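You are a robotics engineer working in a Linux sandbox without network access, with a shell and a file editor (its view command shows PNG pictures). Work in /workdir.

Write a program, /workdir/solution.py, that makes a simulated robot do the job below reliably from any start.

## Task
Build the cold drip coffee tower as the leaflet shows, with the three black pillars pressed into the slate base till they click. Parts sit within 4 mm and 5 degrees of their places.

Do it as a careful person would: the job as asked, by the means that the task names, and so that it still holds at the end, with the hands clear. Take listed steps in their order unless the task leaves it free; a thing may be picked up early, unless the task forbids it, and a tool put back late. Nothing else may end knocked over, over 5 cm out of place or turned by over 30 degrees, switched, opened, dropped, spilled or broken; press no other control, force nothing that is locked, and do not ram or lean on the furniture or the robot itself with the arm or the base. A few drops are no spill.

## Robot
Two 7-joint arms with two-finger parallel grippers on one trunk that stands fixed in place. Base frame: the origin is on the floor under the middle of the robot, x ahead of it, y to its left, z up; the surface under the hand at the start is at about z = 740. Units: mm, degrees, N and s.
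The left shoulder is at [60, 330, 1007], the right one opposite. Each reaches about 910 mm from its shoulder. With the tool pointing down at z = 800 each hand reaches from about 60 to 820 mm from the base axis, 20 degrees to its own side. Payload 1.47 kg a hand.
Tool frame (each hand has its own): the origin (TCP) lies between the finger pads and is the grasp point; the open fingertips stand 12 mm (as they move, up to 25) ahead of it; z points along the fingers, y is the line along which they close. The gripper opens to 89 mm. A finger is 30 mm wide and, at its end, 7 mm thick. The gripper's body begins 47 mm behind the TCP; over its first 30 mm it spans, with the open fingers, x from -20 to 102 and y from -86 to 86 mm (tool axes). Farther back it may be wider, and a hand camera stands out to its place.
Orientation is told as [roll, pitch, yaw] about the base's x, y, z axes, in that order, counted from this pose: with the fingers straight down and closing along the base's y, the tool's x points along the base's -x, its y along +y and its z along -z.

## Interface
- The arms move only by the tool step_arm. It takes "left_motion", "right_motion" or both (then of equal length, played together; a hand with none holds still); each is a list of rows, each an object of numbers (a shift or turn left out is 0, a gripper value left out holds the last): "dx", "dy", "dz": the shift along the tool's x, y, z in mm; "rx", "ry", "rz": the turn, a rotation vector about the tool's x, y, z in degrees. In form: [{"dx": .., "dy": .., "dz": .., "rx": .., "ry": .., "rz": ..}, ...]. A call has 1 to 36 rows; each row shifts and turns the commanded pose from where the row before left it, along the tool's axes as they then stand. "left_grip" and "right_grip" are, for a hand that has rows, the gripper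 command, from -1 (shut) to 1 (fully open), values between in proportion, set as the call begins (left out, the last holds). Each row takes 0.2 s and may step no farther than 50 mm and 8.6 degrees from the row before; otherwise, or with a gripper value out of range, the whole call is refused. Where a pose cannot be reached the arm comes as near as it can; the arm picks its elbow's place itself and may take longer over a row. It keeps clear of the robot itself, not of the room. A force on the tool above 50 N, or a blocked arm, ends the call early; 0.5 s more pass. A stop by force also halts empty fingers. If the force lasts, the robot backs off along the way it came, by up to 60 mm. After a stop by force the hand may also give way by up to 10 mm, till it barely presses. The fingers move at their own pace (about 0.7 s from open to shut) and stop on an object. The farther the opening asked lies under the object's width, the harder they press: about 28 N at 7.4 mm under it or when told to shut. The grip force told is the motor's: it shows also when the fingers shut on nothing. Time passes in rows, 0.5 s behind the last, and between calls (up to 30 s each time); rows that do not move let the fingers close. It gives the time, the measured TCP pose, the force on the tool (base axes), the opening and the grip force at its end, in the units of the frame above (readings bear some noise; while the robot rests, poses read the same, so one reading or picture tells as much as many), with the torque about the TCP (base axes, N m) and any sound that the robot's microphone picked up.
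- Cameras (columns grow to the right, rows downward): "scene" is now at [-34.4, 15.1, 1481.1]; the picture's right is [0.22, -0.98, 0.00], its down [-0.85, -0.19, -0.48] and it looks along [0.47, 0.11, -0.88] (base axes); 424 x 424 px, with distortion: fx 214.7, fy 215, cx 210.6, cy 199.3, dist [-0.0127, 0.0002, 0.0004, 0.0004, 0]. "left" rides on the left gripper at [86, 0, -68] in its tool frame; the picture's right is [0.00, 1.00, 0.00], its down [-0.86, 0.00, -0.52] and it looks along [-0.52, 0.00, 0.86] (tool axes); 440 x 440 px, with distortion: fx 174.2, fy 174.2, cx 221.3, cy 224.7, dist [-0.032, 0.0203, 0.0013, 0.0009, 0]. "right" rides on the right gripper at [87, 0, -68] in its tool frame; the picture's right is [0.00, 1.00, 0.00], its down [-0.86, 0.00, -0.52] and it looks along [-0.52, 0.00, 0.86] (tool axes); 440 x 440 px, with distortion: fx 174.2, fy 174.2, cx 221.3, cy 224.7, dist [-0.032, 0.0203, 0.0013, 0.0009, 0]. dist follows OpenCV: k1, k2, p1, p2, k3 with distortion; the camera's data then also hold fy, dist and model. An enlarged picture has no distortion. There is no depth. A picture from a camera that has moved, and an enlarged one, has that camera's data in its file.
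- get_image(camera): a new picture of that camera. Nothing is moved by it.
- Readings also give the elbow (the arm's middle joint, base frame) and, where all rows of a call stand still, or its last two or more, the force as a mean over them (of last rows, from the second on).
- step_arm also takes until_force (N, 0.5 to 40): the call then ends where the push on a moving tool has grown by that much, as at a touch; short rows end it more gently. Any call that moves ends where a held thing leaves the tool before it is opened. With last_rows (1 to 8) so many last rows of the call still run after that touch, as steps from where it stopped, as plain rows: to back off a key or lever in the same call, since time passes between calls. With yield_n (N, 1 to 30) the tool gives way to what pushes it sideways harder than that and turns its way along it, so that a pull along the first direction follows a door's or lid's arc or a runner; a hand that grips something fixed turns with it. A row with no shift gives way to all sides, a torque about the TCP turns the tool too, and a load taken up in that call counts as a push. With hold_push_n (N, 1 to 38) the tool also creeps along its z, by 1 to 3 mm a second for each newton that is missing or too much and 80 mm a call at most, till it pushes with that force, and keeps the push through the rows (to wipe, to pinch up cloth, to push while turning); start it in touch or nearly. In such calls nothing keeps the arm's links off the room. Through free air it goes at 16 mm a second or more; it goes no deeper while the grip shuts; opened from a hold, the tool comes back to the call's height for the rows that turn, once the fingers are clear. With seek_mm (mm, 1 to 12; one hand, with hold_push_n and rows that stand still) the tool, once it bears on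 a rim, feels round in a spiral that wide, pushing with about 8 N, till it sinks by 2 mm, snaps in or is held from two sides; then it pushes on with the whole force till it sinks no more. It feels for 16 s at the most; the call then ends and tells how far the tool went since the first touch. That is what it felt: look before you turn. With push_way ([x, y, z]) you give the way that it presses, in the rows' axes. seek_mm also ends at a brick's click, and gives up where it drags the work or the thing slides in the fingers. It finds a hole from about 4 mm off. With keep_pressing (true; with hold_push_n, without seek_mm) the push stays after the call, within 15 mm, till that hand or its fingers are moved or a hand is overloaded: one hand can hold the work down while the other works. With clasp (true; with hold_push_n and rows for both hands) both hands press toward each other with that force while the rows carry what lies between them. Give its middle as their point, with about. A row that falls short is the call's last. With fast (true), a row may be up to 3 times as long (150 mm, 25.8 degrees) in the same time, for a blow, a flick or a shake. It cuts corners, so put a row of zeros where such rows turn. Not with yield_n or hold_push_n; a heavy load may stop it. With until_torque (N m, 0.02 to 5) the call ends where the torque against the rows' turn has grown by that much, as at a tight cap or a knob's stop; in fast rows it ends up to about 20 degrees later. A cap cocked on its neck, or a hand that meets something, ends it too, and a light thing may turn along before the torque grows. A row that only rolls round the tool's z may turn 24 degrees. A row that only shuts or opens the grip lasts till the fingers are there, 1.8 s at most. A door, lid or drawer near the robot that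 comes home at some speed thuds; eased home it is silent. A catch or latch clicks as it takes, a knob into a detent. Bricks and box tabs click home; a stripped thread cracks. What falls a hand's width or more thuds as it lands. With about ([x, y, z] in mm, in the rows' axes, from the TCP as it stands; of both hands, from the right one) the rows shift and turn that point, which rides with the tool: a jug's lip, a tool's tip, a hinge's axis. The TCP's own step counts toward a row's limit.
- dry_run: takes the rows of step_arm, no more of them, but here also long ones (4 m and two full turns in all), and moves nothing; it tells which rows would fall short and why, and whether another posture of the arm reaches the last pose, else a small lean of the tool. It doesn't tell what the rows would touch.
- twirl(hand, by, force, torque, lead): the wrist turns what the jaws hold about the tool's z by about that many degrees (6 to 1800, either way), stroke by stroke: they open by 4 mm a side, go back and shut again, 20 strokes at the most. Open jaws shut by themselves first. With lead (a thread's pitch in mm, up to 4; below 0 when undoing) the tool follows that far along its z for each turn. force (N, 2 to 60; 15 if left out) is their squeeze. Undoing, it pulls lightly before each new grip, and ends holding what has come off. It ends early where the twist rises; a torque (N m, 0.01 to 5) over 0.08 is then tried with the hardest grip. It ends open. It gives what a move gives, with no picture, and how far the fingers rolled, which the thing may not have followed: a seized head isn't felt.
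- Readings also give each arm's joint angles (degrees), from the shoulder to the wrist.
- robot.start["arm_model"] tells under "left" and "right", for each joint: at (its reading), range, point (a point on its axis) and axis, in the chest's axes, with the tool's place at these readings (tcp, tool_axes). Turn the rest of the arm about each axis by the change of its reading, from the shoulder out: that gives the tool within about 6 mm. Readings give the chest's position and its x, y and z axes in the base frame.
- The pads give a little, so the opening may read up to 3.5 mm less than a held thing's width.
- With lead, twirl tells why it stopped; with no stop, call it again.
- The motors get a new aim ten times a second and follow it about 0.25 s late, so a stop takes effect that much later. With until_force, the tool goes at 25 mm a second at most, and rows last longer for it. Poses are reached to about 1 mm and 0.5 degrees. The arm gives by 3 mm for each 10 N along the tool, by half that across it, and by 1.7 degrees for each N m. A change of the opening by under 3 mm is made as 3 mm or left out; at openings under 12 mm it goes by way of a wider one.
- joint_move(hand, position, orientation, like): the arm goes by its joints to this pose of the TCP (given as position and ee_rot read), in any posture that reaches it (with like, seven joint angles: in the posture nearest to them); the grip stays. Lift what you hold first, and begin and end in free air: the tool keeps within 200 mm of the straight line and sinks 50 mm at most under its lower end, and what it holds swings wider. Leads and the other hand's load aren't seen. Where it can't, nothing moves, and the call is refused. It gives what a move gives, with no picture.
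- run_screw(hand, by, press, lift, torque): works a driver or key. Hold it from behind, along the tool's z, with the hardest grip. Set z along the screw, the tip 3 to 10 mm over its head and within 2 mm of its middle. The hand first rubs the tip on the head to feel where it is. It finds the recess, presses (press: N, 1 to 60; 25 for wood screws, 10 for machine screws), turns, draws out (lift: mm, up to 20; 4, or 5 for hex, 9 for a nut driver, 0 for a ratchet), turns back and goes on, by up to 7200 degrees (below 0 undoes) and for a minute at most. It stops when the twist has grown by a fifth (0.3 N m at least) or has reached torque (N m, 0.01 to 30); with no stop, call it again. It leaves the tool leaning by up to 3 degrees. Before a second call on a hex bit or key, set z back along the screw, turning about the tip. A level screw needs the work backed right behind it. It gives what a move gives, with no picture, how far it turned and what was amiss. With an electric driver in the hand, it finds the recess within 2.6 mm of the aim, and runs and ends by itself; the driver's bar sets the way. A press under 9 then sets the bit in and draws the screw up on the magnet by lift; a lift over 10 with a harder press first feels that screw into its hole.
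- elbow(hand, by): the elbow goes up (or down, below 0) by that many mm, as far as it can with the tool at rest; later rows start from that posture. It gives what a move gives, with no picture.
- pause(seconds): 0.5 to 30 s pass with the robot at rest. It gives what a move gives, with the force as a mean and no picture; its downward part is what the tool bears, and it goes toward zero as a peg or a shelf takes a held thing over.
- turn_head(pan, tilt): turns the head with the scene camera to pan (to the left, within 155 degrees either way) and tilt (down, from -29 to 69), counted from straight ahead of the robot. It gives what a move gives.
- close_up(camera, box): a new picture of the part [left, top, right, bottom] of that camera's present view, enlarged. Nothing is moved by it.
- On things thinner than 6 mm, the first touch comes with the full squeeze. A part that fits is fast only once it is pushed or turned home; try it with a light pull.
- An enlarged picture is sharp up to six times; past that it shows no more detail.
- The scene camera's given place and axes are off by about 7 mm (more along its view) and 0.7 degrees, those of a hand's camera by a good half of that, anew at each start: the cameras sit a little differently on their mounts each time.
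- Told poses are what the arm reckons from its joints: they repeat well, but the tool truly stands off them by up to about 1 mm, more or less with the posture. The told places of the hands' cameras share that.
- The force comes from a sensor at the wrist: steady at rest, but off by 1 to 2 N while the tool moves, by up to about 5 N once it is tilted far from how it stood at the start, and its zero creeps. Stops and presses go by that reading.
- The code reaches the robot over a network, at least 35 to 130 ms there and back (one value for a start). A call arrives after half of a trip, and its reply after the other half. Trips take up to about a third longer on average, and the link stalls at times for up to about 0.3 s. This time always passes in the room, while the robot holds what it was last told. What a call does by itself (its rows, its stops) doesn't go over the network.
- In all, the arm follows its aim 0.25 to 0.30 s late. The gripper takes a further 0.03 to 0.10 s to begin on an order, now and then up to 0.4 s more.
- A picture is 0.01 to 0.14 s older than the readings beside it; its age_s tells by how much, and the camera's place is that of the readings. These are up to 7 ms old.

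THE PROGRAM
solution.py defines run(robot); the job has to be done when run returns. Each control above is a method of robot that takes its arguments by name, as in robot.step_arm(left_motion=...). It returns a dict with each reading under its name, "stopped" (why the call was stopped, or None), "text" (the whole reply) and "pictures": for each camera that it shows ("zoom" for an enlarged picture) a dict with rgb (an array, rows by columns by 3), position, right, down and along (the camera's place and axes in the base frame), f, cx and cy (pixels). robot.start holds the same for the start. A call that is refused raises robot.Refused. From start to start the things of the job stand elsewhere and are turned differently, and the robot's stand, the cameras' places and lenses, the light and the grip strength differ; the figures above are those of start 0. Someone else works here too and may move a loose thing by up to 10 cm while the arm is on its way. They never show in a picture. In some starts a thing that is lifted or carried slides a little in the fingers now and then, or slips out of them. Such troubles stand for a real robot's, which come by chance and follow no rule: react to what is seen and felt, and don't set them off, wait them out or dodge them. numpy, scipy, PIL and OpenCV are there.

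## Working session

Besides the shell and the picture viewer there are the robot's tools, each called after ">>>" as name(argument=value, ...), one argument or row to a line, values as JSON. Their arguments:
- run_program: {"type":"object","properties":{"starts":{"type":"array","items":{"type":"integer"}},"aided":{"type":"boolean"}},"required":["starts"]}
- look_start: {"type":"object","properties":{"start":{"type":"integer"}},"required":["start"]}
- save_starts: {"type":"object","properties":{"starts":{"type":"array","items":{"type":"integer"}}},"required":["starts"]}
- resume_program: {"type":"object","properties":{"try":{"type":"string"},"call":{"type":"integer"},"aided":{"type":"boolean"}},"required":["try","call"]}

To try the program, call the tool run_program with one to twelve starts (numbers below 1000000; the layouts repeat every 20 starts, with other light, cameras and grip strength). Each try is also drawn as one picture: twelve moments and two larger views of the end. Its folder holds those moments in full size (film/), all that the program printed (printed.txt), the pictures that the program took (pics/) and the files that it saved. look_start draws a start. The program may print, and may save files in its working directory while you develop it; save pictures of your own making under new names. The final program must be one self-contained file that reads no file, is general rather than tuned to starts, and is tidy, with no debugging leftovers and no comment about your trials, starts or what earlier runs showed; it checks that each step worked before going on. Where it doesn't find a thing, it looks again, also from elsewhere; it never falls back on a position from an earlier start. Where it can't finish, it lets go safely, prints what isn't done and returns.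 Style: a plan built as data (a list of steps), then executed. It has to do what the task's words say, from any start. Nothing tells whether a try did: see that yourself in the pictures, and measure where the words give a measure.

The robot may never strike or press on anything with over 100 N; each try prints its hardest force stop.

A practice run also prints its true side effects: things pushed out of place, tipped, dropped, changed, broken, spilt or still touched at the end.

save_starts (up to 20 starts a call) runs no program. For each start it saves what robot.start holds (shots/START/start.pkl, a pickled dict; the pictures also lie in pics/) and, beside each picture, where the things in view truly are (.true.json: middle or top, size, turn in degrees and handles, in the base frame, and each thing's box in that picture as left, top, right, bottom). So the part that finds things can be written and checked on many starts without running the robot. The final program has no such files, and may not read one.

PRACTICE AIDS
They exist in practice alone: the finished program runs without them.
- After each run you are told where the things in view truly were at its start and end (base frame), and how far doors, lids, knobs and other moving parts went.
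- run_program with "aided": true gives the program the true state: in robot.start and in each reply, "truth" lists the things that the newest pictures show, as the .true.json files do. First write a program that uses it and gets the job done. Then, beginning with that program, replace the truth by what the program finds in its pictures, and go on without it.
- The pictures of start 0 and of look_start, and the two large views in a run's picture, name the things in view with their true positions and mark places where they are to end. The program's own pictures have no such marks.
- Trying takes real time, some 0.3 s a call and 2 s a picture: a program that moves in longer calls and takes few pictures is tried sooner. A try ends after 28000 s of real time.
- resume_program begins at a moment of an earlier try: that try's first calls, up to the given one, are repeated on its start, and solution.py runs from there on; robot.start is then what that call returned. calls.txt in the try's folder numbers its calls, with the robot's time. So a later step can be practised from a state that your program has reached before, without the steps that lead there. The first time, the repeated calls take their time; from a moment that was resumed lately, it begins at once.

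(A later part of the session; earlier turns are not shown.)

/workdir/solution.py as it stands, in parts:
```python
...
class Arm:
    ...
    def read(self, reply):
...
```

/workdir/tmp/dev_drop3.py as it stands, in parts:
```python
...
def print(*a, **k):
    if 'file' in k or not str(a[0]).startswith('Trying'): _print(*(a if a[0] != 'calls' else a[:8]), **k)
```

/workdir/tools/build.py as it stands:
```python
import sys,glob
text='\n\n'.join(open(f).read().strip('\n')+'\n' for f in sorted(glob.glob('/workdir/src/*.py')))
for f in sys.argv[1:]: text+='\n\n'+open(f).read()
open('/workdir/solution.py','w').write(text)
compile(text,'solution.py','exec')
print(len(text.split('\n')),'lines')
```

>>> resume_program(
  try="026_start2046",
  call=386,
  aided=true,
)

```text
start 2046: the program ran to its end; ended at 994 s after 52 calls; force stops 0; side effects: none; picture: runs/029_start2046/film.png
truly, at the start (base frame, mm): slate base middle [595.0, 127.0, 755.0], turned -172.0 degrees; brass pillar middle [511.0, -60.0, 797.0], turned -90.0 degrees; brass pillar middle [621.0, -60.0, 797.0], turned -90.0 degrees; brass pillar middle [731.0, -60.0, 797.0], turned -90.0 degrees; walnut deck middle [538.0, 416.0, 765.0], turned -88.0 degrees; walnut deck middle [702.0, 422.0, 765.0], turned -88.0 degrees; glass beaker middle [721.0, -140.0, 782.0], turned -90.0 degrees; grounds cup middle [633.0, -239.0, 797.0], turned -90.0 degrees; drip screen middle [467.0, -260.0, 761.0], turned -16.0 degrees; water tank middle [729.0, -239.0, 800.0], turned -90.0 degrees; tank lid middle [452.0, -148.0, 762.0], turned 18.0 degrees; black pillar middle [516.0, 280.0, 815.0], turned -88.0 degrees; black pillar middle [626.0, 284.0, 815.0], turned -88.0 degrees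; black pillar middle [736.0, 289.0, 815.0], turned -88.0 degrees; bamboo peg board middle [621.0, -155.0, 763.0], turned -90.0 degrees; bamboo rack board middle [622.0, 379.0, 751.0], turned -88.0 degrees
truly, at the end (base frame, mm): slate base middle [595.0, 127.0, 755.0], turned -172.0 degrees; brass pillar middle [530.0, 147.0, 919.0], turned 20.0 degrees; brass pillar middle [653.0, 165.0, 919.0], turned -180.0 degrees; brass pillar middle [602.0, 79.0, 918.0], turned -30.0 degrees; walnut deck middle [597.0, 119.0, 864.0], turned -171.0 degrees; walnut deck middle [597.0, 119.0, 959.0], turned -172.0 degrees; glass beaker middle [594.0, 135.0, 798.0], turned -120.0 degrees; grounds cup middle [595.0, 135.0, 881.0], turned 10.0 degrees; drip screen middle [594.0, 136.0, 910.0], turned 136.0 degrees; water tank middle [595.0, 135.0, 978.0], turned -100.0 degrees; tank lid middle [595.0, 135.0, 1035.0], turned 133.0 degrees; black pillar middle [652.0, 165.0, 817.0], turned -92.0 degrees; black pillar middle [530.0, 147.0, 817.0], turned 28.0 degrees; black pillar middle [603.0, 79.0, 817.0], turned 24.0 degrees; bamboo peg board middle [621.0, -155.0, 763.0], turned -90.0 degrees; bamboo rack board middle [622.0, 379.0, 751.0], turned -88.0 degrees
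calls 52 clock 994.4 cpu 78 pics 10 failures []
```

```bash
cd /workdir && python3 tools/build.py && awk 'length>120{print FILENAME": "FNR": "length}' solution.py; python3 -m pyflakes solution.py 2>&1 | head; python3 - <<'EOF'
import re,ast
s=open('/workdir/solution.py').read(); t=ast.parse(s)
names=set()
for n in ast.walk(t):
    if isinstance(n,(ast.FunctionDef,ast.ClassDef)): names.add(n.name)
    if isinstance(n,ast.Assign):
        for x in n.targets:
            for y in ast.walk(x):
                if isinstance(y,ast.Name): names.add(y.id)
print([n for n in sorted(names) if len(re.findall(r'\b'+n+r'\b',s))<2])
EOF
(python3 tools/mock.py 0 1 2 3 4 5 6 7 8 9 > tmp/mk_a.txt 2>&1 &); timeout 560 python3 tools/mock.py 10 11 12 13 14 15 16 17 18 19 > tmp/mk_b.txt 2>&1; sleep 15; cat tmp/mk_a.txt tmp/mk_b.txt | sed 's/ bea:.* t=/ t=/' | cut -c1-160
```

```text
1689 lines
python3.13: No module named pyflakes
[]
0 t=447 stretch=610 j5=27 j6=31 j7=165 cpu54 []
1 t=446 stretch=615 j5=41 j6=31 j7=159 cpu54 []
2 t=440 stretch=627 j5=40 j6=32 j7=161 cpu47 []
3 t=447 stretch=617 j5=28 j6=34 j7=168 cpu52 []
4 t=446 stretch=575 j5=14 j6=30 j7=158 cpu50 []
5 t=464 stretch=612 j5=26 j6=31 j7=165 cpu51 []
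6 t=440 stretch=618 j5=38 j6=33 j7=164 cpu48 []
7 t=458 stretch=619 j5=28 j6=32 j7=170 cpu54 []
8 t=446 stretch=593 j5=16 j6=30 j7=159 cpu56 []
9 t=454 stretch=602 j5=8 j6=30 j7=161 cpu52 []
10 t=443 stretch=612 j5=27 j6=36 j7=166 cpu53 []
11 t=452 stretch=606 j5=15 j6=30 j7=159 cpu55 []
12 t=466 stretch=619 j5=16 j6=31 j7=162 cpu52 []
13 t=442 stretch=625 j5=38 j6=34 j7=167 cpu48 []
14 t=446 stretch=599 j5=14 j6=30 j7=160 cpu48 []
15 t=441 stretch=614 j5=40 j6=34 j7=158 cpu52 []
16 t=446 stretch=607 j5=27 j6=33 j7=165 cpu50 []
17 t=460 stretch=600 j5=7 j6=28 j7=164 cpu51 []
18 t=447 stretch=629 j5=41 j6=28 j7=161 cpu54 []
19 t=452 stretch=629 j5=17 j6=33 j7=163 cpu52 []
```

```bash
cd /workdir && sed -n '/def top_grasps/,/def draw_out/p' solution.py
```

```text
    def top_grasps(self, arm, step, thing, leans):
        kind = thing.kind
        for lean, spins, higher in product(leans, [SPINS] if kind.round else [(0,), (180,)], (0, 0.28)):
            grasps = np.array([grasp_pose(kind, spin, lean, higher * kind.overlap) for spin in spins])
            costs = self.costs(arm, thing, thing.pose, grasps) + 100 * higher
            if np.isfinite(costs.min()):
                yield costs.min() + self.placing_cost(arm, step, thing, grasps[costs.argmin()]), grasps[costs.argmin()]

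    def grasps(self, arm, step, thing):
        """Ways to take the part, with their costs. One that has fallen over is taken from the side."""
        yield from self.top_grasps(arm, step, thing, LEANS)
        for lean, lower in SIDE_GRASPS if thing.fallen else ():
            cost, grasp = self.best_side_grasp(arm, thing, lean, max(thing.kind.grip[2] - 23 - lower, 2), 14)
            yield cost + lower / 4, grasp

    def makeshifts(self, arm, step, thing):
        """Ways to get some hold of a part in a tight spot: with the hand leant back, or, if it has fallen, anywhere
        along its body, and if need be by the very fingertips."""
        yield from self.top_grasps(arm, step, thing, BACK_LEANS)
        if not thing.fallen:
            return
        body = [solid for solid in step.kind.solids if solid.radius > step.kind.radius - 1]
        heights = np.linspace(body[0].low + 4, body[-1].high - 4, 1 + int(body[-1].high - body[0].low) // 16)
        for (lean, reach), height in product(MAKESHIFTS, heights):
            cost, grasp = self.best_side_grasp(arm, thing, lean, height, reach)
            yield cost + (14 - reach) / 2 + abs(height - heights.mean()) / 10, grasp

    def best_side_grasp(self, arm, thing, lean, height, reach):
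        downward = bearing(-np.sign(lean) * thing.pose[2, :3])
        rolls = SPINS[::2] if is_upside_down(thing.pose) else range(-18, 19, 3)
        grasps = np.array([side_grasp(thing.kind, downward + roll, lean, height, reach) for roll in rolls])
        costs = self.costs(arm, thing, thing.pose, grasps) + 10 * (1 + (thing.pose @ grasps)[:, 2, 2])
        whim = 2 * self.failures * self.chance.random()
        return costs.min() + ((abs(lean) - 90) / 15) ** 2 + whim, grasps[costs.argmin()]

    def choose(self, step):
        """The part, arm and grasp with which the step is easiest. A part that has been begun with goes first."""
        loose = [part for part in self.scene.parts if part.kind is step.kind and part not in self.tower.values()]
        for ways in (self.grasps, self.makeshifts):
            options = []
            for thing in loose:
                for arm in self.arms_for(thing.middle):
                    found = [(cost + 100 * (thing is not self.begun), thing, arm, grasp)
                             for cost, grasp in ways(arm, step, thing) if np.isfinite(cost)]
                    options += found
                    if found:
                        break
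            if options:
                return min(options, key=lambda option: option[0])[1:]
        self.lost.append(loose[0])
        if (loose[0].fallen or loose[0].kind.squat) and not self.fish_out(loose[0]):
            self.shove(loose[0])
        raise Failure(f"no hand can bring the {step.kind.name} to its place")

    # -- taking

    def hover(self, arm, thing, grasp, pose):
        opening = jaw_opening(thing.kind, grasp)
        if abs(arm.opening - opening) > 2:
            arm.grip(opening)
        self.travel(arm, pose)

    def close_on(self, arm, thing, grasp, start=None, leeway=4):
        """Goes to a part from a start, or else from straight above, and shuts the fingers."""
        tool, opening = thing.pose @ grasp, arm.opening
        arm.go(raised(tool, arm.gap(tool)) if start is None else start, pace=8)
        arm.go(tool, pace=5, until_force=6)
        arm.settle(tool, (0, 0, 15))
        off = inverse(arm.pose) @ tool
        arm.grip(0)
        if abs(arm.opening - jaw_width(thing.kind, grasp)) > leeway:
            arm.grip(opening)
            raise Failure(f"the fingers missed the {thing.kind.name}")
        arm.load, arm.hold = thing, shift(off[0, 3], 0, off[2, 3]) @ inverse(grasp)
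        arm.gripped, arm.source = arm.opening, arm.pose

    def snatches(self, thing):
        """Ways to get a squat fallen part between the fingers from above, however it then sits, with their costs."""
        kind, skin = thing.kind, apply(thing.pose, thing.kind.skin)
        level = inverse(thing.pose) @ shift(*(skin.min(0) + skin.max(0))[:2] / 2, skin[:, 2].min())
        whole = replace(kind, grip=(0, 0, 7), width=2 * kind.radius)
        for arm, lean, higher in product(self.arms, BACK_LEANS + LEANS, (0, 6)) if kind.squat else ():
            grasps = level @ np.array([grasp_pose(whole, spin, lean, higher) for spin in SPINS])
            grasps = grasps[is_sideways(grasps)]
            if len(grasps):
                costs = self.costs(arm, thing, thing.pose, grasps) + 20 * grasps[:, 2, 1] ** 2 + higher
                yield costs.min(), arm, grasps[costs.argmin()]

    def fish_out(self, thing):
        """Moves a fallen part out of a tight spot by whatever hold the fingers get. Tells whether there was a way."""
        cost, arm, grasp = min(self.snatches(thing), key=lambda option: option[0], default=(np.inf, None, None))
        if np.isinf(cost):
            return False
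        tool = shift(*-thing.middle[:2]) @ thing.pose @ grasp
        self.park(self.other(arm))
        self.hover(arm, thing, grasp, raised(thing.pose @ grasp, 50))
        self.confirm(arm, [thing])
        grasp = inverse(thing.pose) @ shift(*thing.middle[:2]) @ tool
        self.close_on(arm, thing, grasp, leeway=2 * thing.kind.radius - 9)
        arm.gripped = 9
        arm.go(raised(arm.aim, 28), pace=4, until_force=10)
        self.draw_out(arm)
        self.lay_aside(arm)
        return True

    def strokes(self, thing):
        """Ways on which shut fingers push a part, with their costs: the more room it gains, the better.
        A long part is pushed lengthwise, so that it does not roll."""
        others, skin = self.scene.besides(thing, self.scene.table), apply(thing.pose, thing.kind.skin)
        lengthwise = [(end, bearing(thing.middle - end) + veer, abs(veer) / 3)
                      for end, veer in product((thing.point(0), thing.point(thing.kind.height)), (-10, 0, 10))]
        any_way = [(thing.middle, heading, 0) for heading in SPINS[::2]]
        for (end, heading, askew), far in product(any_way if thing.kind.squat else lengthwise, (50, 70, 90)):
            frame = shift(*end[:2], thing.middle[2]) @ turn(z=heading)
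            way, body = frame @ [shift(x=along) for along in np.linspace(0, far, 7)], apply(inverse(frame), skin)
            pushed = apply(way, body)
            if clearance(pushed, others).min() < -4:
                continue
            gain = 2 * clearance(pushed[-1][:, None], others, 30).mean() + (way[-1] - frame)[0, 3] / 10
            for (aside, up), spin, roll in product(((0, -2), (-5, -2), (5, -2), (0, 4)), (0, 180), range(-48, 49, 8)):
                tip = shift(body[:, 0].min() - 20, aside, up) @ turn(x=roll) @ tool_turn(spin, 0)
                tools = way @ tip @ shift(z=-fingertip(0))
                room = clearance(apply(tools, hand_skin(0)), others, 8).min()
                if room > 0.5:
                    yield (8 - room) ** 2 / 3 + abs(aside) + up + askew - gain, tools

    def shove(self, thing):
        """Pushes a part out of a spot where the fingers cannot get round it."""
        options = [(cost + arm.postures(np.vstack([tools[::6], raised(tools[::6], 140)]))[2].max(), arm, tools)
                   for cost, tools in self.strokes(thing) for arm in self.arms]
        cost, arm, tools = min(options, key=lambda option: option[0], default=(np.inf, None, None))
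        if np.isfinite(cost):
            self.park(self.other(arm))
            arm.grip(0)
            self.travel(arm, tools[0])
            arm.go(tools[0], pace=5, until_force=6)
            arm.move(tools[-1], pace=3, until_force=4)

    def draw_out(self, arm):
```

```bash
cd /workdir && cp solution.py tmp/solution_030.py && rm -rf tmp/src_030 && cp -r src tmp/src_030 && md5sum solution.py && grep -c "dev\b\|pickle\|open(" solution.py
```

```text
a0345e1eeed3df9fb03217f8222c344b  solution.py
0
```

>>> run_program(
  starts=[2060,2061,2062,2063,2064,2065,2066,2067,2068,2069,2070,2071],
  aided=false,
)

```text
start 2060: the program ran to its end; ended at 765 s after 366 calls; force stops 0; side effects: none; picture: runs/030_start2060/film.png
truly, at the start (base frame, mm): slate base middle [494.0, 193.0, 755.0], turned 179.0 degrees; brass pillar middle [411.0, -10.0, 797.0], turned -90.0 degrees; brass pillar middle [521.0, -10.0, 797.0], turned -90.0 degrees; brass pillar middle [631.0, -10.0, 797.0], turned -90.0 degrees; walnut deck middle [439.0, 465.0, 765.0], turned -90.0 degrees; walnut deck middle [603.0, 465.0, 765.0], turned -90.0 degrees; glass beaker middle [657.0, -69.0, 782.0], turned -94.0 degrees; grounds cup middle [533.0, -189.0, 797.0], turned -90.0 degrees; drip screen middle [495.0, -115.0, 761.0], turned 71.0 degrees; water tank middle [400.0, -211.0, 796.0], turned 150.0 degrees; tank lid middle [400.0, -74.0, 763.0], turned -11.0 degrees; black pillar middle [411.0, 330.0, 815.0], turned -90.0 degrees; black pillar middle [521.0, 330.0, 815.0], turned -90.0 degrees; black pillar middle [631.0, 330.0, 815.0], turned -90.0 degrees; bamboo peg board middle [521.0, -105.0, 763.0], turned -90.0 degrees; bamboo rack board middle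 [521.0, 425.0, 751.0], turned -90.0 degrees
truly, at the end (base frame, mm): slate base middle [494.0, 193.0, 755.0], turned 179.0 degrees; brass pillar middle [494.0, 145.0, 919.0], turned 80.0 degrees; brass pillar middle [557.0, 223.0, 919.0], turned 160.0 degrees; brass pillar middle [434.0, 223.0, 919.0], turned 160.0 degrees; walnut deck middle [495.0, 185.0, 959.0], turned 179.0 degrees; walnut deck middle [495.0, 186.0, 864.0], turned 179.0 degrees; glass beaker middle [494.0, 201.0, 798.0], turned -116.0 degrees; grounds cup middle [495.0, 202.0, 881.0], turned -164.0 degrees; drip screen middle [495.0, 202.0, 910.0], turned -150.0 degrees; water tank middle [495.0, 202.0, 978.0], turned -69.0 degrees; tank lid middle [495.0, 202.0, 1035.0], turned 106.0 degrees; black pillar middle [494.0, 144.0, 817.0], turned 1.0 degrees; black pillar middle [433.0, 223.0, 817.0], turned 11.0 degrees; black pillar middle [556.0, 222.0, 817.0], turned 71.0 degrees; bamboo peg board middle [521.0, -105.0, 763.0], turned -90.0 degrees; bamboo rack board middle [521.0, 425.0, 751.0], turned -90.0 degrees
Trying again: the brass pillar has slid in the fingers.

start 2061: the program ran to its end; ended at 832 s after 382 calls; force stops 0; side effects: none; picture: runs/030_start2061/film.png
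truly, at the start (base frame, mm): slate base middle [588.0, 164.0, 755.0], turned 115.0 degrees; brass pillar middle [461.0, -10.0, 797.0], turned -90.0 degrees; brass pillar middle [571.0, -10.0, 797.0], turned -90.0 degrees; brass pillar middle [681.0, -10.0, 797.0], turned -90.0 degrees; walnut deck middle [489.0, 465.0, 765.0], turned -90.0 degrees; walnut deck middle [653.0, 465.0, 765.0], turned -90.0 degrees; glass beaker middle [648.0, -72.0, 782.0], turned -56.0 degrees; grounds cup middle [583.0, -189.0, 797.0], turned -90.0 degrees; drip screen middle [404.0, -115.0, 759.0], turned 63.0 degrees; water tank middle [679.0, -189.0, 800.0], turned -90.0 degrees; tank lid middle [440.0, -208.0, 763.0], turned 62.0 degrees; black pillar middle [461.0, 330.0, 815.0], turned -90.0 degrees; black pillar middle [571.0, 330.0, 815.0], turned -90.0 degrees; black pillar middle [681.0, 330.0, 815.0], turned -90.0 degrees; bamboo peg board middle [571.0, -105.0, 763.0], turned -90.0 degrees; bamboo rack board middle [571.0, 425.0, 751.0], turned -90.0 degrees
truly, at the end (base frame, mm): slate base middle [588.0, 164.0, 755.0], turned 115.0 degrees; brass pillar middle [590.0, 234.0, 919.0], turned -171.0 degrees; brass pillar middle [642.0, 121.0, 919.0], turned 179.0 degrees; brass pillar middle [545.0, 144.0, 919.0], turned -91.0 degrees; walnut deck middle [581.0, 161.0, 959.0], turned 115.0 degrees; walnut deck middle [582.0, 161.0, 864.0], turned 114.0 degrees; glass beaker middle [596.0, 169.0, 798.0], turned -84.0 degrees; grounds cup middle [597.0, 169.0, 881.0], turned 9.0 degrees; drip screen middle [597.0, 168.0, 910.0], turned -75.0 degrees; water tank middle [596.0, 168.0, 978.0], turned 29.0 degrees; tank lid middle [596.0, 168.0, 1035.0], turned -178.0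 degrees; black pillar middle [545.0, 144.0, 817.0], turned 12.0 degrees; black pillar middle [590.0, 233.0, 817.0], turned 72.0 degrees; black pillar middle [641.0, 120.0, 817.0], turned 121.0 degrees; bamboo peg board middle [571.0, -105.0, 763.0], turned -90.0 degrees; bamboo rack board middle [571.0, 425.0, 751.0], turned -90.0 degrees
Trying again: the walnut deck has slipped.

start 2062: the program ran to its end; ended at 900 s after 410 calls; force stops 0; side effects: none; picture: runs/030_start2062/film.png
truly, at the start (base frame, mm): slate base middle [567.0, 206.0, 755.0], turned 38.0 degrees; brass pillar middle [511.0, 40.0, 797.0], turned -90.0 degrees; brass pillar middle [621.0, 40.0, 797.0], turned -90.0 degrees; brass pillar middle [731.0, 40.0, 797.0], turned -90.0 degrees; walnut deck middle [539.0, 515.0, 765.0], turned -90.0 degrees; walnut deck middle [703.0, 515.0, 765.0], turned -90.0 degrees; glass beaker middle [711.0, -63.0, 782.0], turned -90.0 degrees; grounds cup middle [633.0, -139.0, 797.0], turned -90.0 degrees; drip screen middle [598.0, -54.0, 761.0], turned 150.0 degrees; water tank middle [729.0, -139.0, 800.0], turned -90.0 degrees; tank lid middle [466.0, -149.0, 763.0], turned -137.0 degrees; black pillar middle [511.0, 380.0, 815.0], turned -90.0 degrees; black pillar middle [621.0, 380.0, 815.0], turned -90.0 degrees; black pillar middle [731.0, 380.0, 815.0], turned -90.0 degrees; bamboo peg board middle [621.0, -55.0, 763.0], turned -90.0 degrees
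truly, at the end (base frame, mm): slate base middle [567.0, 206.0, 755.0], turned 38.0 degrees; brass pillar middle [634.0, 221.0, 919.0], turned 160.0 degrees; brass pillar middle [536.0, 145.0, 919.0], turned -90.0 degrees; brass pillar middle [538.0, 245.0, 919.0], turned 10.0 degrees; walnut deck middle [562.0, 213.0, 864.0], turned 38.0 degrees; walnut deck middle [563.0, 212.0, 959.0], turned 37.0 degrees; glass beaker middle [573.0, 200.0, 798.0], turned -19.0 degrees; grounds cup middle [572.0, 201.0, 881.0], turned 40.0 degrees; drip screen middle [572.0, 200.0, 910.0], turned 71.0 degrees; water tank middle [572.0, 201.0, 978.0], turned -111.0 degrees; tank lid middle [572.0, 201.0, 1035.0], turned 124.0 degrees; black pillar middle [634.0, 220.0, 817.0], turned 162.0 degrees; black pillar middle [536.0, 144.0, 817.0], turned 21.0 degrees; black pillar middle [538.0, 244.0, 817.0], turned -140.0 degrees; bamboo peg board middle [621.0, -55.0, 763.0], turned -90.0 degrees; bamboo rack board middle [621.0, 475.0, 751.0], turned -90.0 degrees
Trying again: the walnut deck has slipped.
Trying again: the water tank has slid in the fingers.
Trying again: the tank lid has slipped.

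start 2063: the program ran to its end; ended at 727 s after 343 calls; force stops 0; side effects: none; picture: runs/030_start2063/film.png
truly, at the start (base frame, mm): slate base middle [600.0, 50.0, 755.0], turned 74.0 degrees; brass pillar middle [491.0, -107.0, 797.0], turned -90.0 degrees; brass pillar middle [601.0, -107.0, 797.0], turned -90.0 degrees; brass pillar middle [711.0, -106.0, 797.0], turned -90.0 degrees; walnut deck middle [496.0, 354.0, 765.0], turned -85.0 degrees; walnut deck middle [660.0, 368.0, 765.0], turned -85.0 degrees; glass beaker middle [716.0, -169.0, 782.0], turned 100.0 degrees; grounds cup middle [614.0, -285.0, 797.0], turned -90.0 degrees; drip screen middle [610.0, -205.0, 761.0], turned -112.0 degrees; water tank middle [710.0, -285.0, 800.0], turned -90.0 degrees; tank lid middle [459.0, -213.0, 763.0], turned -108.0 degrees; black pillar middle [481.0, 217.0, 815.0], turned -85.0 degrees; black pillar middle [590.0, 227.0, 815.0], turned -85.0 degrees; black pillar middle [700.0, 236.0, 815.0], turned -85.0 degrees; bamboo rack board middle [582.0, 321.0, 751.0], turned -85.0 degrees; bamboo peg board middle [601.0, -202.0, 763.0], turned -90.0 degrees
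truly, at the end (base frame, mm): slate base middle [600.0, 50.0, 755.0], turned 74.0 degrees; brass pillar middle [555.0, 64.0, 919.0], turned 51.0 degrees; brass pillar middle [646.0, 102.0, 919.0], turned 171.0 degrees; brass pillar middle [613.0, -18.0, 919.0], turned -40.0 degrees; walnut deck middle [593.0, 52.0, 959.0], turned 74.0 degrees; walnut deck middle [594.0, 52.0, 864.0], turned 74.0 degrees; glass beaker middle [608.0, 49.0, 798.0], turned 81.0 degrees; grounds cup middle [609.0, 48.0, 881.0], turned -30.0 degrees; drip screen middle [608.0, 48.0, 910.0], turned 33.0 degrees; water tank middle [608.0, 49.0, 978.0], turned 20.0 degrees; tank lid middle [609.0, 49.0, 1035.0], turned 12.0 degrees; black pillar middle [646.0, 101.0, 817.0], turned 50.0 degrees; black pillar middle [612.0, -18.0, 817.0], turned -100.0 degrees; black pillar middle [554.0, 63.0, 817.0], turned -140.0 degrees; bamboo peg board middle [601.0, -202.0, 763.0], turned -90.0 degrees; bamboo rack board middle [582.0, 321.0, 751.0], turned -85.0 degrees

start 2064: the program ran to its end; ended at 786 s after 360 calls; force stops 0; side effects: none; picture: runs/030_start2064/film.png
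truly, at the start (base frame, mm): slate base middle [459.0, 56.0, 755.0], turned -4.0 degrees; brass pillar middle [411.0, -110.0, 797.0], turned -90.0 degrees; brass pillar middle [521.0, -110.0, 797.0], turned -90.0 degrees; brass pillar middle [631.0, -110.0, 797.0], turned -90.0 degrees; walnut deck middle [439.0, 365.0, 765.0], turned -90.0 degrees; walnut deck middle [603.0, 365.0, 765.0], turned -90.0 degrees; glass beaker middle [588.0, -195.0, 782.0], turned -170.0 degrees; grounds cup middle [533.0, -289.0, 797.0], turned -90.0 degrees; drip screen middle [488.0, -171.0, 761.0], turned 143.0 degrees; water tank middle [629.0, -289.0, 800.0], turned -90.0 degrees; tank lid middle [362.0, -266.0, 763.0], turned 0.0 degrees; black pillar middle [411.0, 230.0, 815.0], turned -90.0 degrees; black pillar middle [521.0, 230.0, 815.0], turned -90.0 degrees; black pillar middle [631.0, 230.0, 815.0], turned -90.0 degrees; bamboo rack board middle [521.0, 325.0, 751.0], turned -90.0 degrees; bamboo peg board middle [521.0, -205.0, 763.0], turned -90.0 degrees
truly, at the end (base frame, mm): slate base middle [459.0, 56.0, 755.0], turned -4.0 degrees; brass pillar middle [463.0, 105.0, 919.0], turned 19.0 degrees; brass pillar middle [519.0, 22.0, 919.0], turned 39.0 degrees; brass pillar middle [395.0, 30.0, 919.0], turned -131.0 degrees; walnut deck middle [460.0, 64.0, 959.0], turned -3.0 degrees; walnut deck middle [460.0, 64.0, 864.0], turned -4.0 degrees; glass beaker middle [458.0, 49.0, 798.0], turned -112.0 degrees; grounds cup middle [459.0, 49.0, 881.0], turned -179.0 degrees; drip screen middle [460.0, 51.0, 910.0], turned -88.0 degrees; water tank middle [459.0, 50.0, 978.0], turned -60.0 degrees; tank lid middle [459.0, 50.0, 1035.0], turned 163.0 degrees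; black pillar middle [462.0, 105.0, 817.0], turned 150.0 degrees; black pillar middle [519.0, 22.0, 817.0], turned 17.0 degrees; black pillar middle [395.0, 31.0, 817.0], turned 78.0 degrees; bamboo peg board middle [521.0, -205.0, 763.0], turned -90.0 degrees; bamboo rack board middle [521.0, 325.0, 751.0], turned -90.0 degrees
Trying again: the glass beaker is not where it was.

start 2065: the program ran to its end; ended at 803 s after 365 calls; force stops 0; side effects: none; picture: runs/030_start2065/film.png
truly, at the start (base frame, mm): slate base middle [510.0, 172.0, 755.0], turned 30.0 degrees; brass pillar middle [411.0, -10.0, 797.0], turned -90.0 degrees; brass pillar middle [521.0, -10.0, 797.0], turned -90.0 degrees; brass pillar middle [631.0, -10.0, 797.0], turned -90.0 degrees; walnut deck middle [439.0, 465.0, 765.0], turned -90.0 degrees; walnut deck middle [603.0, 465.0, 765.0], turned -90.0 degrees; glass beaker middle [603.0, -113.0, 782.0], turned -179.0 degrees; grounds cup middle [533.0, -189.0, 797.0], turned -90.0 degrees; drip screen middle [397.0, -203.0, 761.0], turned -114.0 degrees; water tank middle [629.0, -189.0, 800.0], turned -90.0 degrees; tank lid middle [515.0, -102.0, 763.0], turned -109.0 degrees; black pillar middle [411.0, 330.0, 815.0], turned -90.0 degrees; black pillar middle [521.0, 330.0, 815.0], turned -90.0 degrees; black pillar middle [631.0, 330.0, 815.0], turned -90.0 degrees; bamboo peg board middle [521.0, -105.0, 763.0], turned -90.0 degrees; bamboo rack board middle [521.0, 425.0, 751.0], turned -90.0 degrees
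truly, at the end (base frame, mm): slate base middle [510.0, 172.0, 755.0], turned 30.0 degrees; brass pillar middle [579.0, 179.0, 919.0], turned 13.0 degrees; brass pillar middle [470.0, 116.0, 919.0], turned -60.0 degrees; brass pillar middle [485.0, 215.0, 919.0], turned -89.0 degrees; walnut deck middle [506.0, 180.0, 959.0], turned 30.0 degrees; walnut deck middle [506.0, 180.0, 864.0], turned 31.0 degrees; glass beaker middle [514.0, 167.0, 798.0], turned -39.0 degrees; grounds cup middle [514.0, 168.0, 881.0], turned 50.0 degrees; drip screen middle [514.0, 167.0, 910.0], turned 38.0 degrees; water tank middle [514.0, 167.0, 978.0], turned 70.0 degrees; tank lid middle [513.0, 168.0, 1035.0], turned 33.0 degrees; black pillar middle [485.0, 214.0, 817.0], turned -108.0 degrees; black pillar middle [578.0, 178.0, 817.0], turned 138.0 degrees; black pillar middle [471.0, 116.0, 817.0], turned -20.0 degrees; bamboo peg board middle [521.0, -105.0, 763.0], turned -90.0 degrees; bamboo rack board middle [521.0, 425.0, 751.0], turned -90.0 degrees
Trying again: the walnut deck has slipped.

start 2066: the program ran to its end; ended at 733 s after 336 calls; force stops 0; side effects: none; picture: runs/030_start2066/film.png
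truly, at the start (base frame, mm): slate base middle [595.0, 127.0, 755.0], turned -172.0 degrees; brass pillar middle [511.0, -60.0, 797.0], turned -90.0 degrees; brass pillar middle [621.0, -60.0, 797.0], turned -90.0 degrees; brass pillar middle [731.0, -60.0, 797.0], turned -90.0 degrees; walnut deck middle [538.0, 416.0, 765.0], turned -88.0 degrees; walnut deck middle [702.0, 422.0, 765.0], turned -88.0 degrees; glass beaker middle [721.0, -140.0, 782.0], turned -90.0 degrees; grounds cup middle [633.0, -239.0, 797.0], turned -90.0 degrees; drip screen middle [467.0, -260.0, 761.0], turned -16.0 degrees; water tank middle [729.0, -239.0, 800.0], turned -90.0 degrees; tank lid middle [452.0, -148.0, 762.0], turned 18.0 degrees; black pillar middle [516.0, 280.0, 815.0], turned -88.0 degrees; black pillar middle [626.0, 284.0, 815.0], turned -88.0 degrees; black pillar middle [736.0, 289.0, 815.0], turned -88.0 degrees; bamboo peg board middle [621.0, -155.0, 763.0], turned -90.0 degrees; bamboo rack board middle [622.0, 379.0, 751.0], turned -88.0 degrees
truly, at the end (base frame, mm): slate base middle [595.0, 127.0, 755.0], turned -172.0 degrees; brass pillar middle [530.0, 147.0, 919.0], turned 20.0 degrees; brass pillar middle [652.0, 165.0, 919.0], turned 170.0 degrees; walnut deck middle [597.0, 119.0, 864.0], turned -172.0 degrees; walnut deck middle [596.0, 119.0, 959.0], turned -171.0 degrees; glass beaker middle [594.0, 135.0, 798.0], turned -120.0 degrees; grounds cup middle [595.0, 135.0, 881.0], turned 0.0 degrees; drip screen middle [594.0, 134.0, 910.0], turned 137.0 degrees; water tank middle [594.0, 133.0, 978.0], turned -100.0 degrees; tank lid middle [594.0, 133.0, 1035.0], turned -72.0 degrees; black pillar middle [652.0, 165.0, 817.0], turned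 -121.0 degrees; black pillar middle [530.0, 147.0, 817.0], turned -1.0 degrees; black pillar middle [603.0, 79.0, 817.0], turned 21.0 degrees; bamboo peg board middle [621.0, -155.0, 763.0], turned -90.0 degrees; bamboo rack board middle [622.0, 379.0, 751.0], turned -88.0 degrees

start 2067: the program ran to its end; ended at 805 s after 382 calls; force stops 0; side effects: none; picture: runs/030_start2067/film.png
truly, at the start (base frame, mm): slate base middle [556.0, 159.0, 755.0], turned 143.0 degrees; brass pillar middle [411.0, -10.0, 797.0], turned -90.0 degrees; brass pillar middle [521.0, -10.0, 797.0], turned -90.0 degrees; brass pillar middle [631.0, -10.0, 797.0], turned -90.0 degrees; walnut deck middle [450.0, 463.0, 765.0], turned -92.0 degrees; walnut deck middle [614.0, 457.0, 765.0], turned -92.0 degrees; glass beaker middle [441.0, -208.0, 782.0], turned 125.0 degrees; grounds cup middle [533.0, -189.0, 797.0], turned -90.0 degrees; drip screen middle [581.0, -121.0, 761.0], turned 98.0 degrees; water tank middle [629.0, -189.0, 800.0], turned -90.0 degrees; tank lid middle [429.0, -113.0, 763.0], turned 144.0 degrees; black pillar middle [416.0, 330.0, 815.0], turned -92.0 degrees; black pillar middle [526.0, 325.0, 815.0], turned -92.0 degrees; black pillar middle [636.0, 321.0, 815.0], turned -92.0 degrees; bamboo peg board middle [521.0, -105.0, 763.0], turned -90.0 degrees
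truly, at the end (base frame, mm): slate base middle [556.0, 159.0, 755.0], turned 143.0 degrees; brass pillar middle [525.0, 221.0, 919.0], turned 71.0 degrees; brass pillar middle [623.0, 145.0, 919.0], turned 130.0 degrees; brass pillar middle [527.0, 121.0, 919.0], turned -94.0 degrees; walnut deck middle [551.0, 152.0, 959.0], turned 142.0 degrees; walnut deck middle [551.0, 152.0, 864.0], turned 142.0 degrees; glass beaker middle [560.0, 165.0, 798.0], turned 15.0 degrees; grounds cup middle [562.0, 165.0, 881.0], turned 1.0 degrees; drip screen middle [563.0, 164.0, 910.0], turned -139.0 degrees; water tank middle [562.0, 165.0, 978.0], turned 61.0 degrees; tank lid middle [562.0, 165.0, 1035.0], turned -106.0 degrees; black pillar middle [526.0, 120.0, 817.0], turned -113.0 degrees; black pillar middle [623.0, 145.0, 817.0], turned 22.0 degrees; black pillar middle [524.0, 220.0, 817.0], turned 151.0 degrees; bamboo peg board middle [521.0, -105.0, 763.0], turned -90.0 degrees; bamboo rack board middle [530.0, 420.0, 751.0], turned -92.0 degrees
Trying again: the brass pillar has slid in the fingers.

start 2068: the program ran to its end; ended at 718 s after 341 calls; force stops 0; side effects: none; picture: runs/030_start2068/film.png
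truly, at the start (base frame, mm): slate base middle [465.0, 111.0, 755.0], turned -29.0 degrees; brass pillar middle [435.0, -61.0, 797.0], turned -90.0 degrees; brass pillar middle [545.0, -62.0, 797.0], turned -90.0 degrees; brass pillar middle [655.0, -63.0, 797.0], turned -90.0 degrees; walnut deck middle [434.0, 410.0, 765.0], turned -89.0 degrees; walnut deck middle [598.0, 413.0, 765.0], turned -89.0 degrees; glass beaker middle [618.0, -134.0, 782.0], turned -84.0 degrees; grounds cup middle [555.0, -241.0, 797.0], turned -90.0 degrees; drip screen middle [510.0, -151.0, 761.0], turned 118.0 degrees; water tank middle [651.0, -242.0, 800.0], turned -90.0 degrees; tank lid middle [387.0, -170.0, 763.0], turned 73.0 degrees; black pillar middle [408.0, 275.0, 815.0], turned -89.0 degrees; black pillar middle [518.0, 276.0, 815.0], turned -89.0 degrees; black pillar middle [628.0, 278.0, 815.0], turned -89.0 degrees; bamboo peg board middle [544.0, -157.0, 763.0], turned -90.0 degrees; bamboo rack board middle [517.0, 371.0, 751.0], turned -89.0 degrees
truly, at the end (base frame, mm): slate base middle [465.0, 111.0, 755.0], turned -29.0 degrees; brass pillar middle [489.0, 154.0, 919.0], turned 170.0 degrees; brass pillar middle [505.0, 56.0, 919.0], turned -59.0 degrees; brass pillar middle [396.0, 115.0, 919.0], turned -49.0 degrees; walnut deck middle [469.0, 118.0, 959.0], turned -29.0 degrees; walnut deck middle [469.0, 119.0, 864.0], turned -29.0 degrees; glass beaker middle [462.0, 104.0, 798.0], turned -144.0 degrees; grounds cup middle [462.0, 105.0, 881.0], turned -149.0 degrees; drip screen middle [463.0, 106.0, 910.0], turned -164.0 degrees; water tank middle [462.0, 105.0, 978.0], turned -170.0 degrees; tank lid middle [462.0, 105.0, 1035.0], turned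 -147.0 degrees; black pillar middle [488.0, 154.0, 817.0], turned -71.0 degrees; black pillar middle [505.0, 56.0, 817.0], turned 8.0 degrees; black pillar middle [396.0, 115.0, 817.0], turned 49.0 degrees; bamboo peg board middle [544.0, -157.0, 763.0], turned -90.0 degrees; bamboo rack board middle [517.0, 371.0, 751.0], turned -89.0 degrees

start 2069: the program ran to its end; ended at 1351 s after 533 calls; force stops 0; side effects: none; picture: runs/030_start2069/film.png
truly, at the start (base frame, mm): slate base middle [433.0, 57.0, 755.0], turned 37.0 degrees; brass pillar middle [417.0, -109.0, 797.0], turned -91.0 degrees; brass pillar middle [527.0, -112.0, 797.0], turned -91.0 degrees; brass pillar middle [637.0, -115.0, 797.0], turned -91.0 degrees; walnut deck middle [435.0, 355.0, 765.0], turned -85.0 degrees; walnut deck middle [598.0, 368.0, 765.0], turned -85.0 degrees; glass beaker middle [673.0, -198.0, 782.0], turned 178.0 degrees; grounds cup middle [535.0, -291.0, 797.0], turned -91.0 degrees; drip screen middle [488.0, -217.0, 761.0], turned -56.0 degrees; water tank middle [631.0, -294.0, 800.0], turned -91.0 degrees; tank lid middle [450.0, -301.0, 763.0], turned 115.0 degrees; black pillar middle [418.0, 218.0, 815.0], turned -85.0 degrees; black pillar middle [528.0, 227.0, 815.0], turned -85.0 degrees; black pillar middle [637.0, 236.0, 815.0], turned -85.0 degrees; bamboo peg board middle [525.0, -207.0, 763.0], turned -91.0 degrees; bamboo rack board middle [520.0, 322.0, 751.0], turned -85.0 degrees
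truly, at the end (base frame, mm): slate base middle [434.0, 57.0, 755.0], turned 37.0 degrees; brass pillar middle [404.0, 94.0, 919.0], turned 59.0 degrees; brass pillar middle [402.0, -4.0, 919.0], turned 139.0 degrees; brass pillar middle [501.0, 71.0, 919.0], turned -82.0 degrees; walnut deck middle [428.0, 63.0, 959.0], turned -142.0 degrees; walnut deck middle [428.0, 63.0, 864.0], turned 37.0 degrees; glass beaker middle [438.0, 51.0, 798.0], turned 179.0 degrees; grounds cup middle [438.0, 51.0, 881.0], turned -132.0 degrees; drip screen middle [439.0, 52.0, 910.0], turned 27.0 degrees; water tank middle [438.0, 52.0, 978.0], turned -144.0 degrees; tank lid middle [438.0, 52.0, 1035.0], turned -5.0 degrees; black pillar middle [404.0, 95.0, 817.0], turned 26.0 degrees; black pillar middle [402.0, -4.0, 817.0], turned 61.0 degrees; black pillar middle [501.0, 71.0, 817.0], turned 21.0 degrees; bamboo peg board middle [525.0, -207.0, 763.0], turned -91.0 degrees; bamboo rack board middle [520.0, 322.0, 751.0], turned -85.0 degrees
Trying again: the brass pillar has slid in the fingers.
Trying again: the walnut deck has slipped.
Trying again: the tank lid has slipped.
Trying again: the tank lid has slipped.
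Trying again: the tank lid has slipped.

start 2070: the program ran to its end; ended at 730 s after 362 calls; force stops 0; side effects: none; picture: runs/030_start2070/film.png
truly, at the start (base frame, mm): slate base middle [578.0, 111.0, 755.0], turned 24.0 degrees; brass pillar middle [509.0, -59.0, 797.0], turned -88.0 degrees; brass pillar middle [619.0, -56.0, 797.0], turned -88.0 degrees; brass pillar middle [729.0, -53.0, 797.0], turned -88.0 degrees; walnut deck middle [540.0, 408.0, 765.0], turned -87.0 degrees; walnut deck middle [703.0, 416.0, 765.0], turned -87.0 degrees; glass beaker middle [714.0, -146.0, 782.0], turned -107.0 degrees; grounds cup middle [636.0, -235.0, 797.0], turned -88.0 degrees; drip screen middle [489.0, -122.0, 761.0], turned -38.0 degrees; water tank middle [732.0, -232.0, 800.0], turned -88.0 degrees; tank lid middle [484.0, -209.0, 763.0], turned 50.0 degrees; black pillar middle [518.0, 271.0, 815.0], turned -87.0 degrees; black pillar middle [628.0, 277.0, 815.0], turned -87.0 degrees; black pillar middle [738.0, 282.0, 815.0], turned -87.0 degrees; bamboo rack board middle [623.0, 372.0, 751.0], turned -87.0 degrees; bamboo peg board middle [622.0, -151.0, 763.0], turned -88.0 degrees
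truly, at the end (base frame, mm): slate base middle [578.0, 111.0, 755.0], turned 24.0 degrees; brass pillar middle [534.0, 59.0, 919.0], turned -111.0 degrees; brass pillar middle [648.0, 111.0, 919.0], turned 160.0 degrees; brass pillar middle [560.0, 156.0, 919.0], turned -50.0 degrees; walnut deck middle [576.0, 119.0, 864.0], turned 24.0 degrees; walnut deck middle [575.0, 119.0, 959.0], turned 24.0 degrees; glass beaker middle [582.0, 104.0, 798.0], turned -149.0 degrees; grounds cup middle [583.0, 105.0, 881.0], turned 20.0 degrees; water tank middle [582.0, 105.0, 978.0], turned -100.0 degrees; tank lid middle [583.0, 105.0, 1035.0], turned -32.0 degrees; black pillar middle [647.0, 111.0, 817.0], turned -60.0 degrees; black pillar middle [534.0, 59.0, 817.0], turned -10.0 degrees; black pillar middle [559.0, 156.0, 817.0], turned -150.0 degrees; bamboo peg board middle [622.0, -151.0, 763.0], turned -88.0 degrees; bamboo rack board middle [623.0, 372.0, 751.0], turned -87.0 degrees

start 2071: the program ran to its end; ended at 831 s after 387 calls; force stops 0; side effects: none; picture: runs/030_start2071/film.png
truly, at the start (base frame, mm): slate base middle [525.0, 106.0, 755.0], turned 9.0 degrees; brass pillar middle [411.0, -60.0, 797.0], turned -90.0 degrees; brass pillar middle [521.0, -60.0, 797.0], turned -90.0 degrees; brass pillar middle [631.0, -60.0, 797.0], turned -90.0 degrees; walnut deck middle [439.0, 415.0, 765.0], turned -90.0 degrees; walnut deck middle [603.0, 415.0, 765.0], turned -90.0 degrees; glass beaker middle [621.0, -140.0, 782.0], turned -90.0 degrees; grounds cup middle [533.0, -239.0, 797.0], turned -90.0 degrees; drip screen middle [543.0, -119.0, 761.0], turned 6.0 degrees; water tank middle [629.0, -239.0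, 800.0], turned -90.0 degrees; tank lid middle [374.0, -244.0, 763.0], turned 125.0 degrees; black pillar middle [411.0, 280.0, 815.0], turned -90.0 degrees; black pillar middle [521.0, 280.0, 815.0], turned -90.0 degrees; black pillar middle [631.0, 280.0, 815.0], turned -90.0 degrees; bamboo peg board middle [521.0, -155.0, 763.0], turned -90.0 degrees; bamboo rack board middle [521.0, 375.0, 751.0], turned -90.0 degrees
truly, at the end (base frame, mm): slate base middle [525.0, 106.0, 755.0], turned 9.0 degrees; brass pillar middle [517.0, 155.0, 919.0], turned -151.0 degrees; brass pillar middle [469.0, 67.0, 919.0], turned 20.0 degrees; brass pillar middle [592.0, 87.0, 919.0], turned -1.0 degrees; walnut deck middle [524.0, 114.0, 959.0], turned 10.0 degrees; walnut deck middle [524.0, 114.0, 864.0], turned 9.0 degrees; glass beaker middle [528.0, 99.0, 798.0], turned -170.0 degrees; grounds cup middle [527.0, 100.0, 881.0], turned 66.0 degrees; drip screen middle [527.0, 100.0, 910.0], turned 156.0 degrees; water tank middle [527.0, 100.0, 978.0], turned 180.0 degrees; tank lid middle [527.0, 100.0, 1035.0], turned -85.0 degrees; black pillar middle [517.0, 154.0, 817.0], turned -20.0 degrees; black pillar middle [591.0, 87.0, 817.0], turned 131.0 degrees; black pillar middle [469.0, 67.0, 817.0], turned -1.0 degrees; bamboo peg board middle [521.0, -155.0, 763.0], turned -90.0 degrees; bamboo rack board middle [521.0, 375.0, 751.0], turned -90.0 degrees
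Trying again: the walnut deck has slipped.
```

```bash
cd /workdir; cat tools/judge.py; ls runs/030_start2069 runs/030_start2069/film; ls runs/030_start2069/pics | tail -5; ls runs/030_start2069/pics | wc -l
```

```text
"""judge.py < text with 'truly, at the end' lines : offsets of each part from its place"""
import sys,re,numpy as np
for line in sys.stdin:
    P=[(m[1].strip(),np.array(eval(m[2])),float(m[3])) for m in re.finditer(r'([a-z ]+) middle (\[.*?\]), turned ([-\d.]+)',line)]
    if not P: continue
    _,c,yaw=[p for p in P if p[0]=='slate base'][0]; a=np.radians(yaw); R=np.array([[np.cos(a),-np.sin(a)],[np.sin(a),np.cos(a)]])
    S=[(-62,-22),(62,-22),(0,56)]
    W={'glass beaker':[(0,0,798)],'black pillar':[(*s,817) for s in S],'brass pillar':[(*s,918.5) for s in S],'walnut deck':[(0,15.5,864),(0,15.5,959)],'grounds cup':[(0,0,880.5)],'drip screen':[(0,0,910)],'water tank':[(0,0,978)],'tank lid':[(0,0,1034.5)]}
    E=[(round(float(min(np.linalg.norm(p-[*(c[:2]+R@[x,y-7.5]),z]) for x,y,z in W[n])),1),n) for n,p,_ in P if n in W]
    print(c,yaw,len(E),'parts; worst',sorted(E)[-2:],'deck turn',[(t-yaw+180)%360-180 for n,_,t in P if 'deck' in n])
runs/030_start2069:
calls.txt
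film
film.png
pics
printed.txt
solution.py

runs/030_start2069/film:
00_0s.png
01_65s.png
02_108s.png
03_163s.png
04_233s.png
05_345s.png
06_428s.png
07_592s.png
08_827s.png
09_1079s.png
10_1211s.png
11_1351s.png
574_zoom.png
575_zoom.json
575_zoom.png
583_zoom.json
583_zoom.png
302
```

View /workdir/runs/030_start2069/film.png

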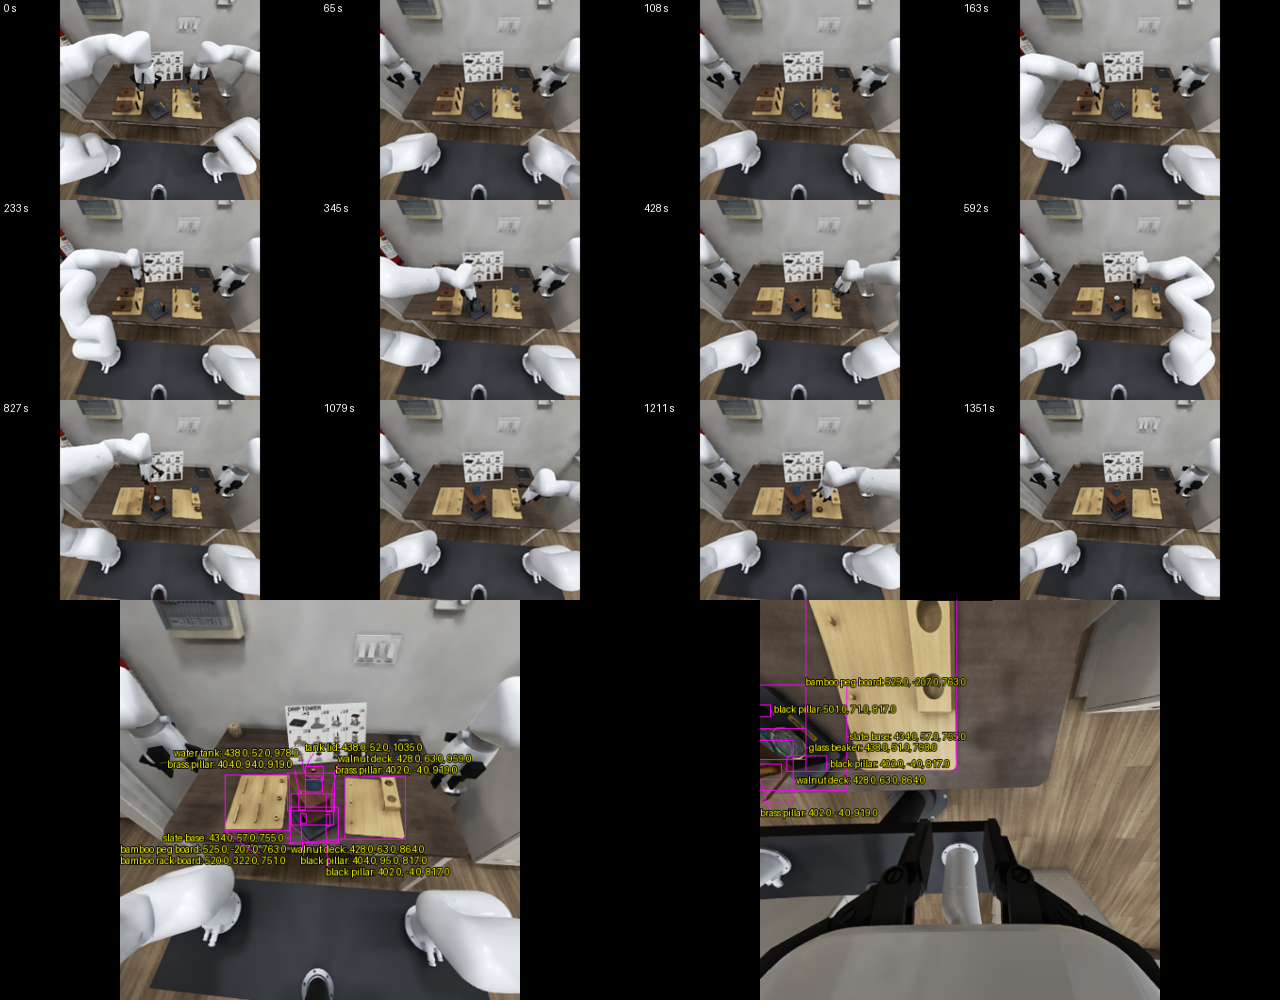

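```bash
cd /workdir && grep -n "pause" runs/030_start2069/calls.txt | awk '{printf "%s@%s ",$1,$2}'; echo; ls runs/030_start2069/pics/*.png | sed 's/.*\///; s/_zoom.png//' | tr '\n' ' '; cat tools/callpics.py | head -20; cat tools/mont.py
```

```text
256:256@570.4 257:257@572.0 313:313@696.9 316:316@702.0 456:456@1034.7 457:457@1036.3 477:477@1128.7 478:478@1130.3 497:497@1228.4 498:498@1230.0 531:531@1345.7 532:532@1347.2 
000_left.png 000_right.png 000_scene.png 006 007 012 015 017 020 022 025 030 033 035 038 040 043 048 055 059 060 067 072 079 084 085 104 105 108 114 118 119 136 137 139 146 149 150 175 176 186 187 189 193 199 201 203 209 215 221 225 226 233 238 245 248 249 260 264 269 272 273 280 282 289 296 302 305 306 315 318 324 327 328 338 342 344 351 359 361 363 365 367 369 372 374 376 378 380 382 384 386 389 391 394 396 398 400 402 404 407 409 413 415 417 419 421 423 426 428 430 432 435 437 439 441 444 446 448 450 455 458 459 465 471 478 481 482 493 498 509 511 514 516 518 523 532 534 536 538 541 546 553 555 557 560 563 571 574 575 583 """callpics.py RUN COLS SIZE first last : montage of the close-ups between two call numbers"""
import sys,glob,cv2,numpy as np
run,cols,S,a,b=sys.argv[1],*map(int,sys.argv[2:6])
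calls=[l.split() for l in open(f'/workdir/runs/{run}/calls.txt')]; zs=[int(c[0]) for c in calls if c[-1]=='close_up']
fs=sorted(glob.glob(f'/workdir/runs/{run}/pics/*zoom.png')); assert len(fs)==len(zs),(len(fs),len(zs))
ims=[]
for n,f in zip(zs,fs):
    if a<=n<=b:
        im=cv2.resize(cv2.imread(f),(S,S),interpolation=cv2.INTER_AREA); cv2.putText(im,f'#{n}',(2,14),0,0.5,(0,255,0),1); ims.append(im)
while len(ims)%cols: ims.append(ims[0]*0)
cv2.imwrite('/workdir/tmp/m.png',np.vstack([np.hstack(ims[i:i+cols]) for i in range(0,len(ims),cols)]))
import sys
from PIL import Image, ImageDraw
def mont(fs,out,cols=3,scale=1.0):
    ims=[Image.open(f).convert('RGB') for f in fs]
    w=int(max(i.size[0] for i in ims)*scale);h=int(max(i.size[1] for i in ims)*scale)
    rows=(len(ims)+cols-1)//cols
    M=Image.new('RGB',(w*cols,h*rows))
    for k,(i,f) in enumerate(zip(ims,fs)):
        i=i.resize((int(i.size[0]*scale),int(i.size[1]*scale)),Image.LANCZOS)
        ImageDraw.Draw(i).text((2,2),f[-28:],fill=(255,255,0))
        M.paste(i,(w*(k%cols),h*(k//cols)))
    M.save(out)
if __name__=='__main__':
    mont(sys.argv[4:],sys.argv[1],int(sys.argv[2]),float(sys.argv[3]))
```

```bash
cd /workdir && P=runs/030_start2069/pics && python3 tools/mont.py tmp/m.png 4 0.6 $P/186_zoom.png $P/203_zoom.png $P/342_zoom.png $P/344_zoom.png $P/448_zoom.png $P/458_zoom.png $P/459_zoom.png $P/465_zoom.png $P/471_zoom.png $P/481_zoom.png $P/482_zoom.png $P/493_zoom.png && python3 -c "
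from PIL import Image; print(Image.open('/workdir/tmp/m.png').size)"
```

```text
(1056, 792)
```

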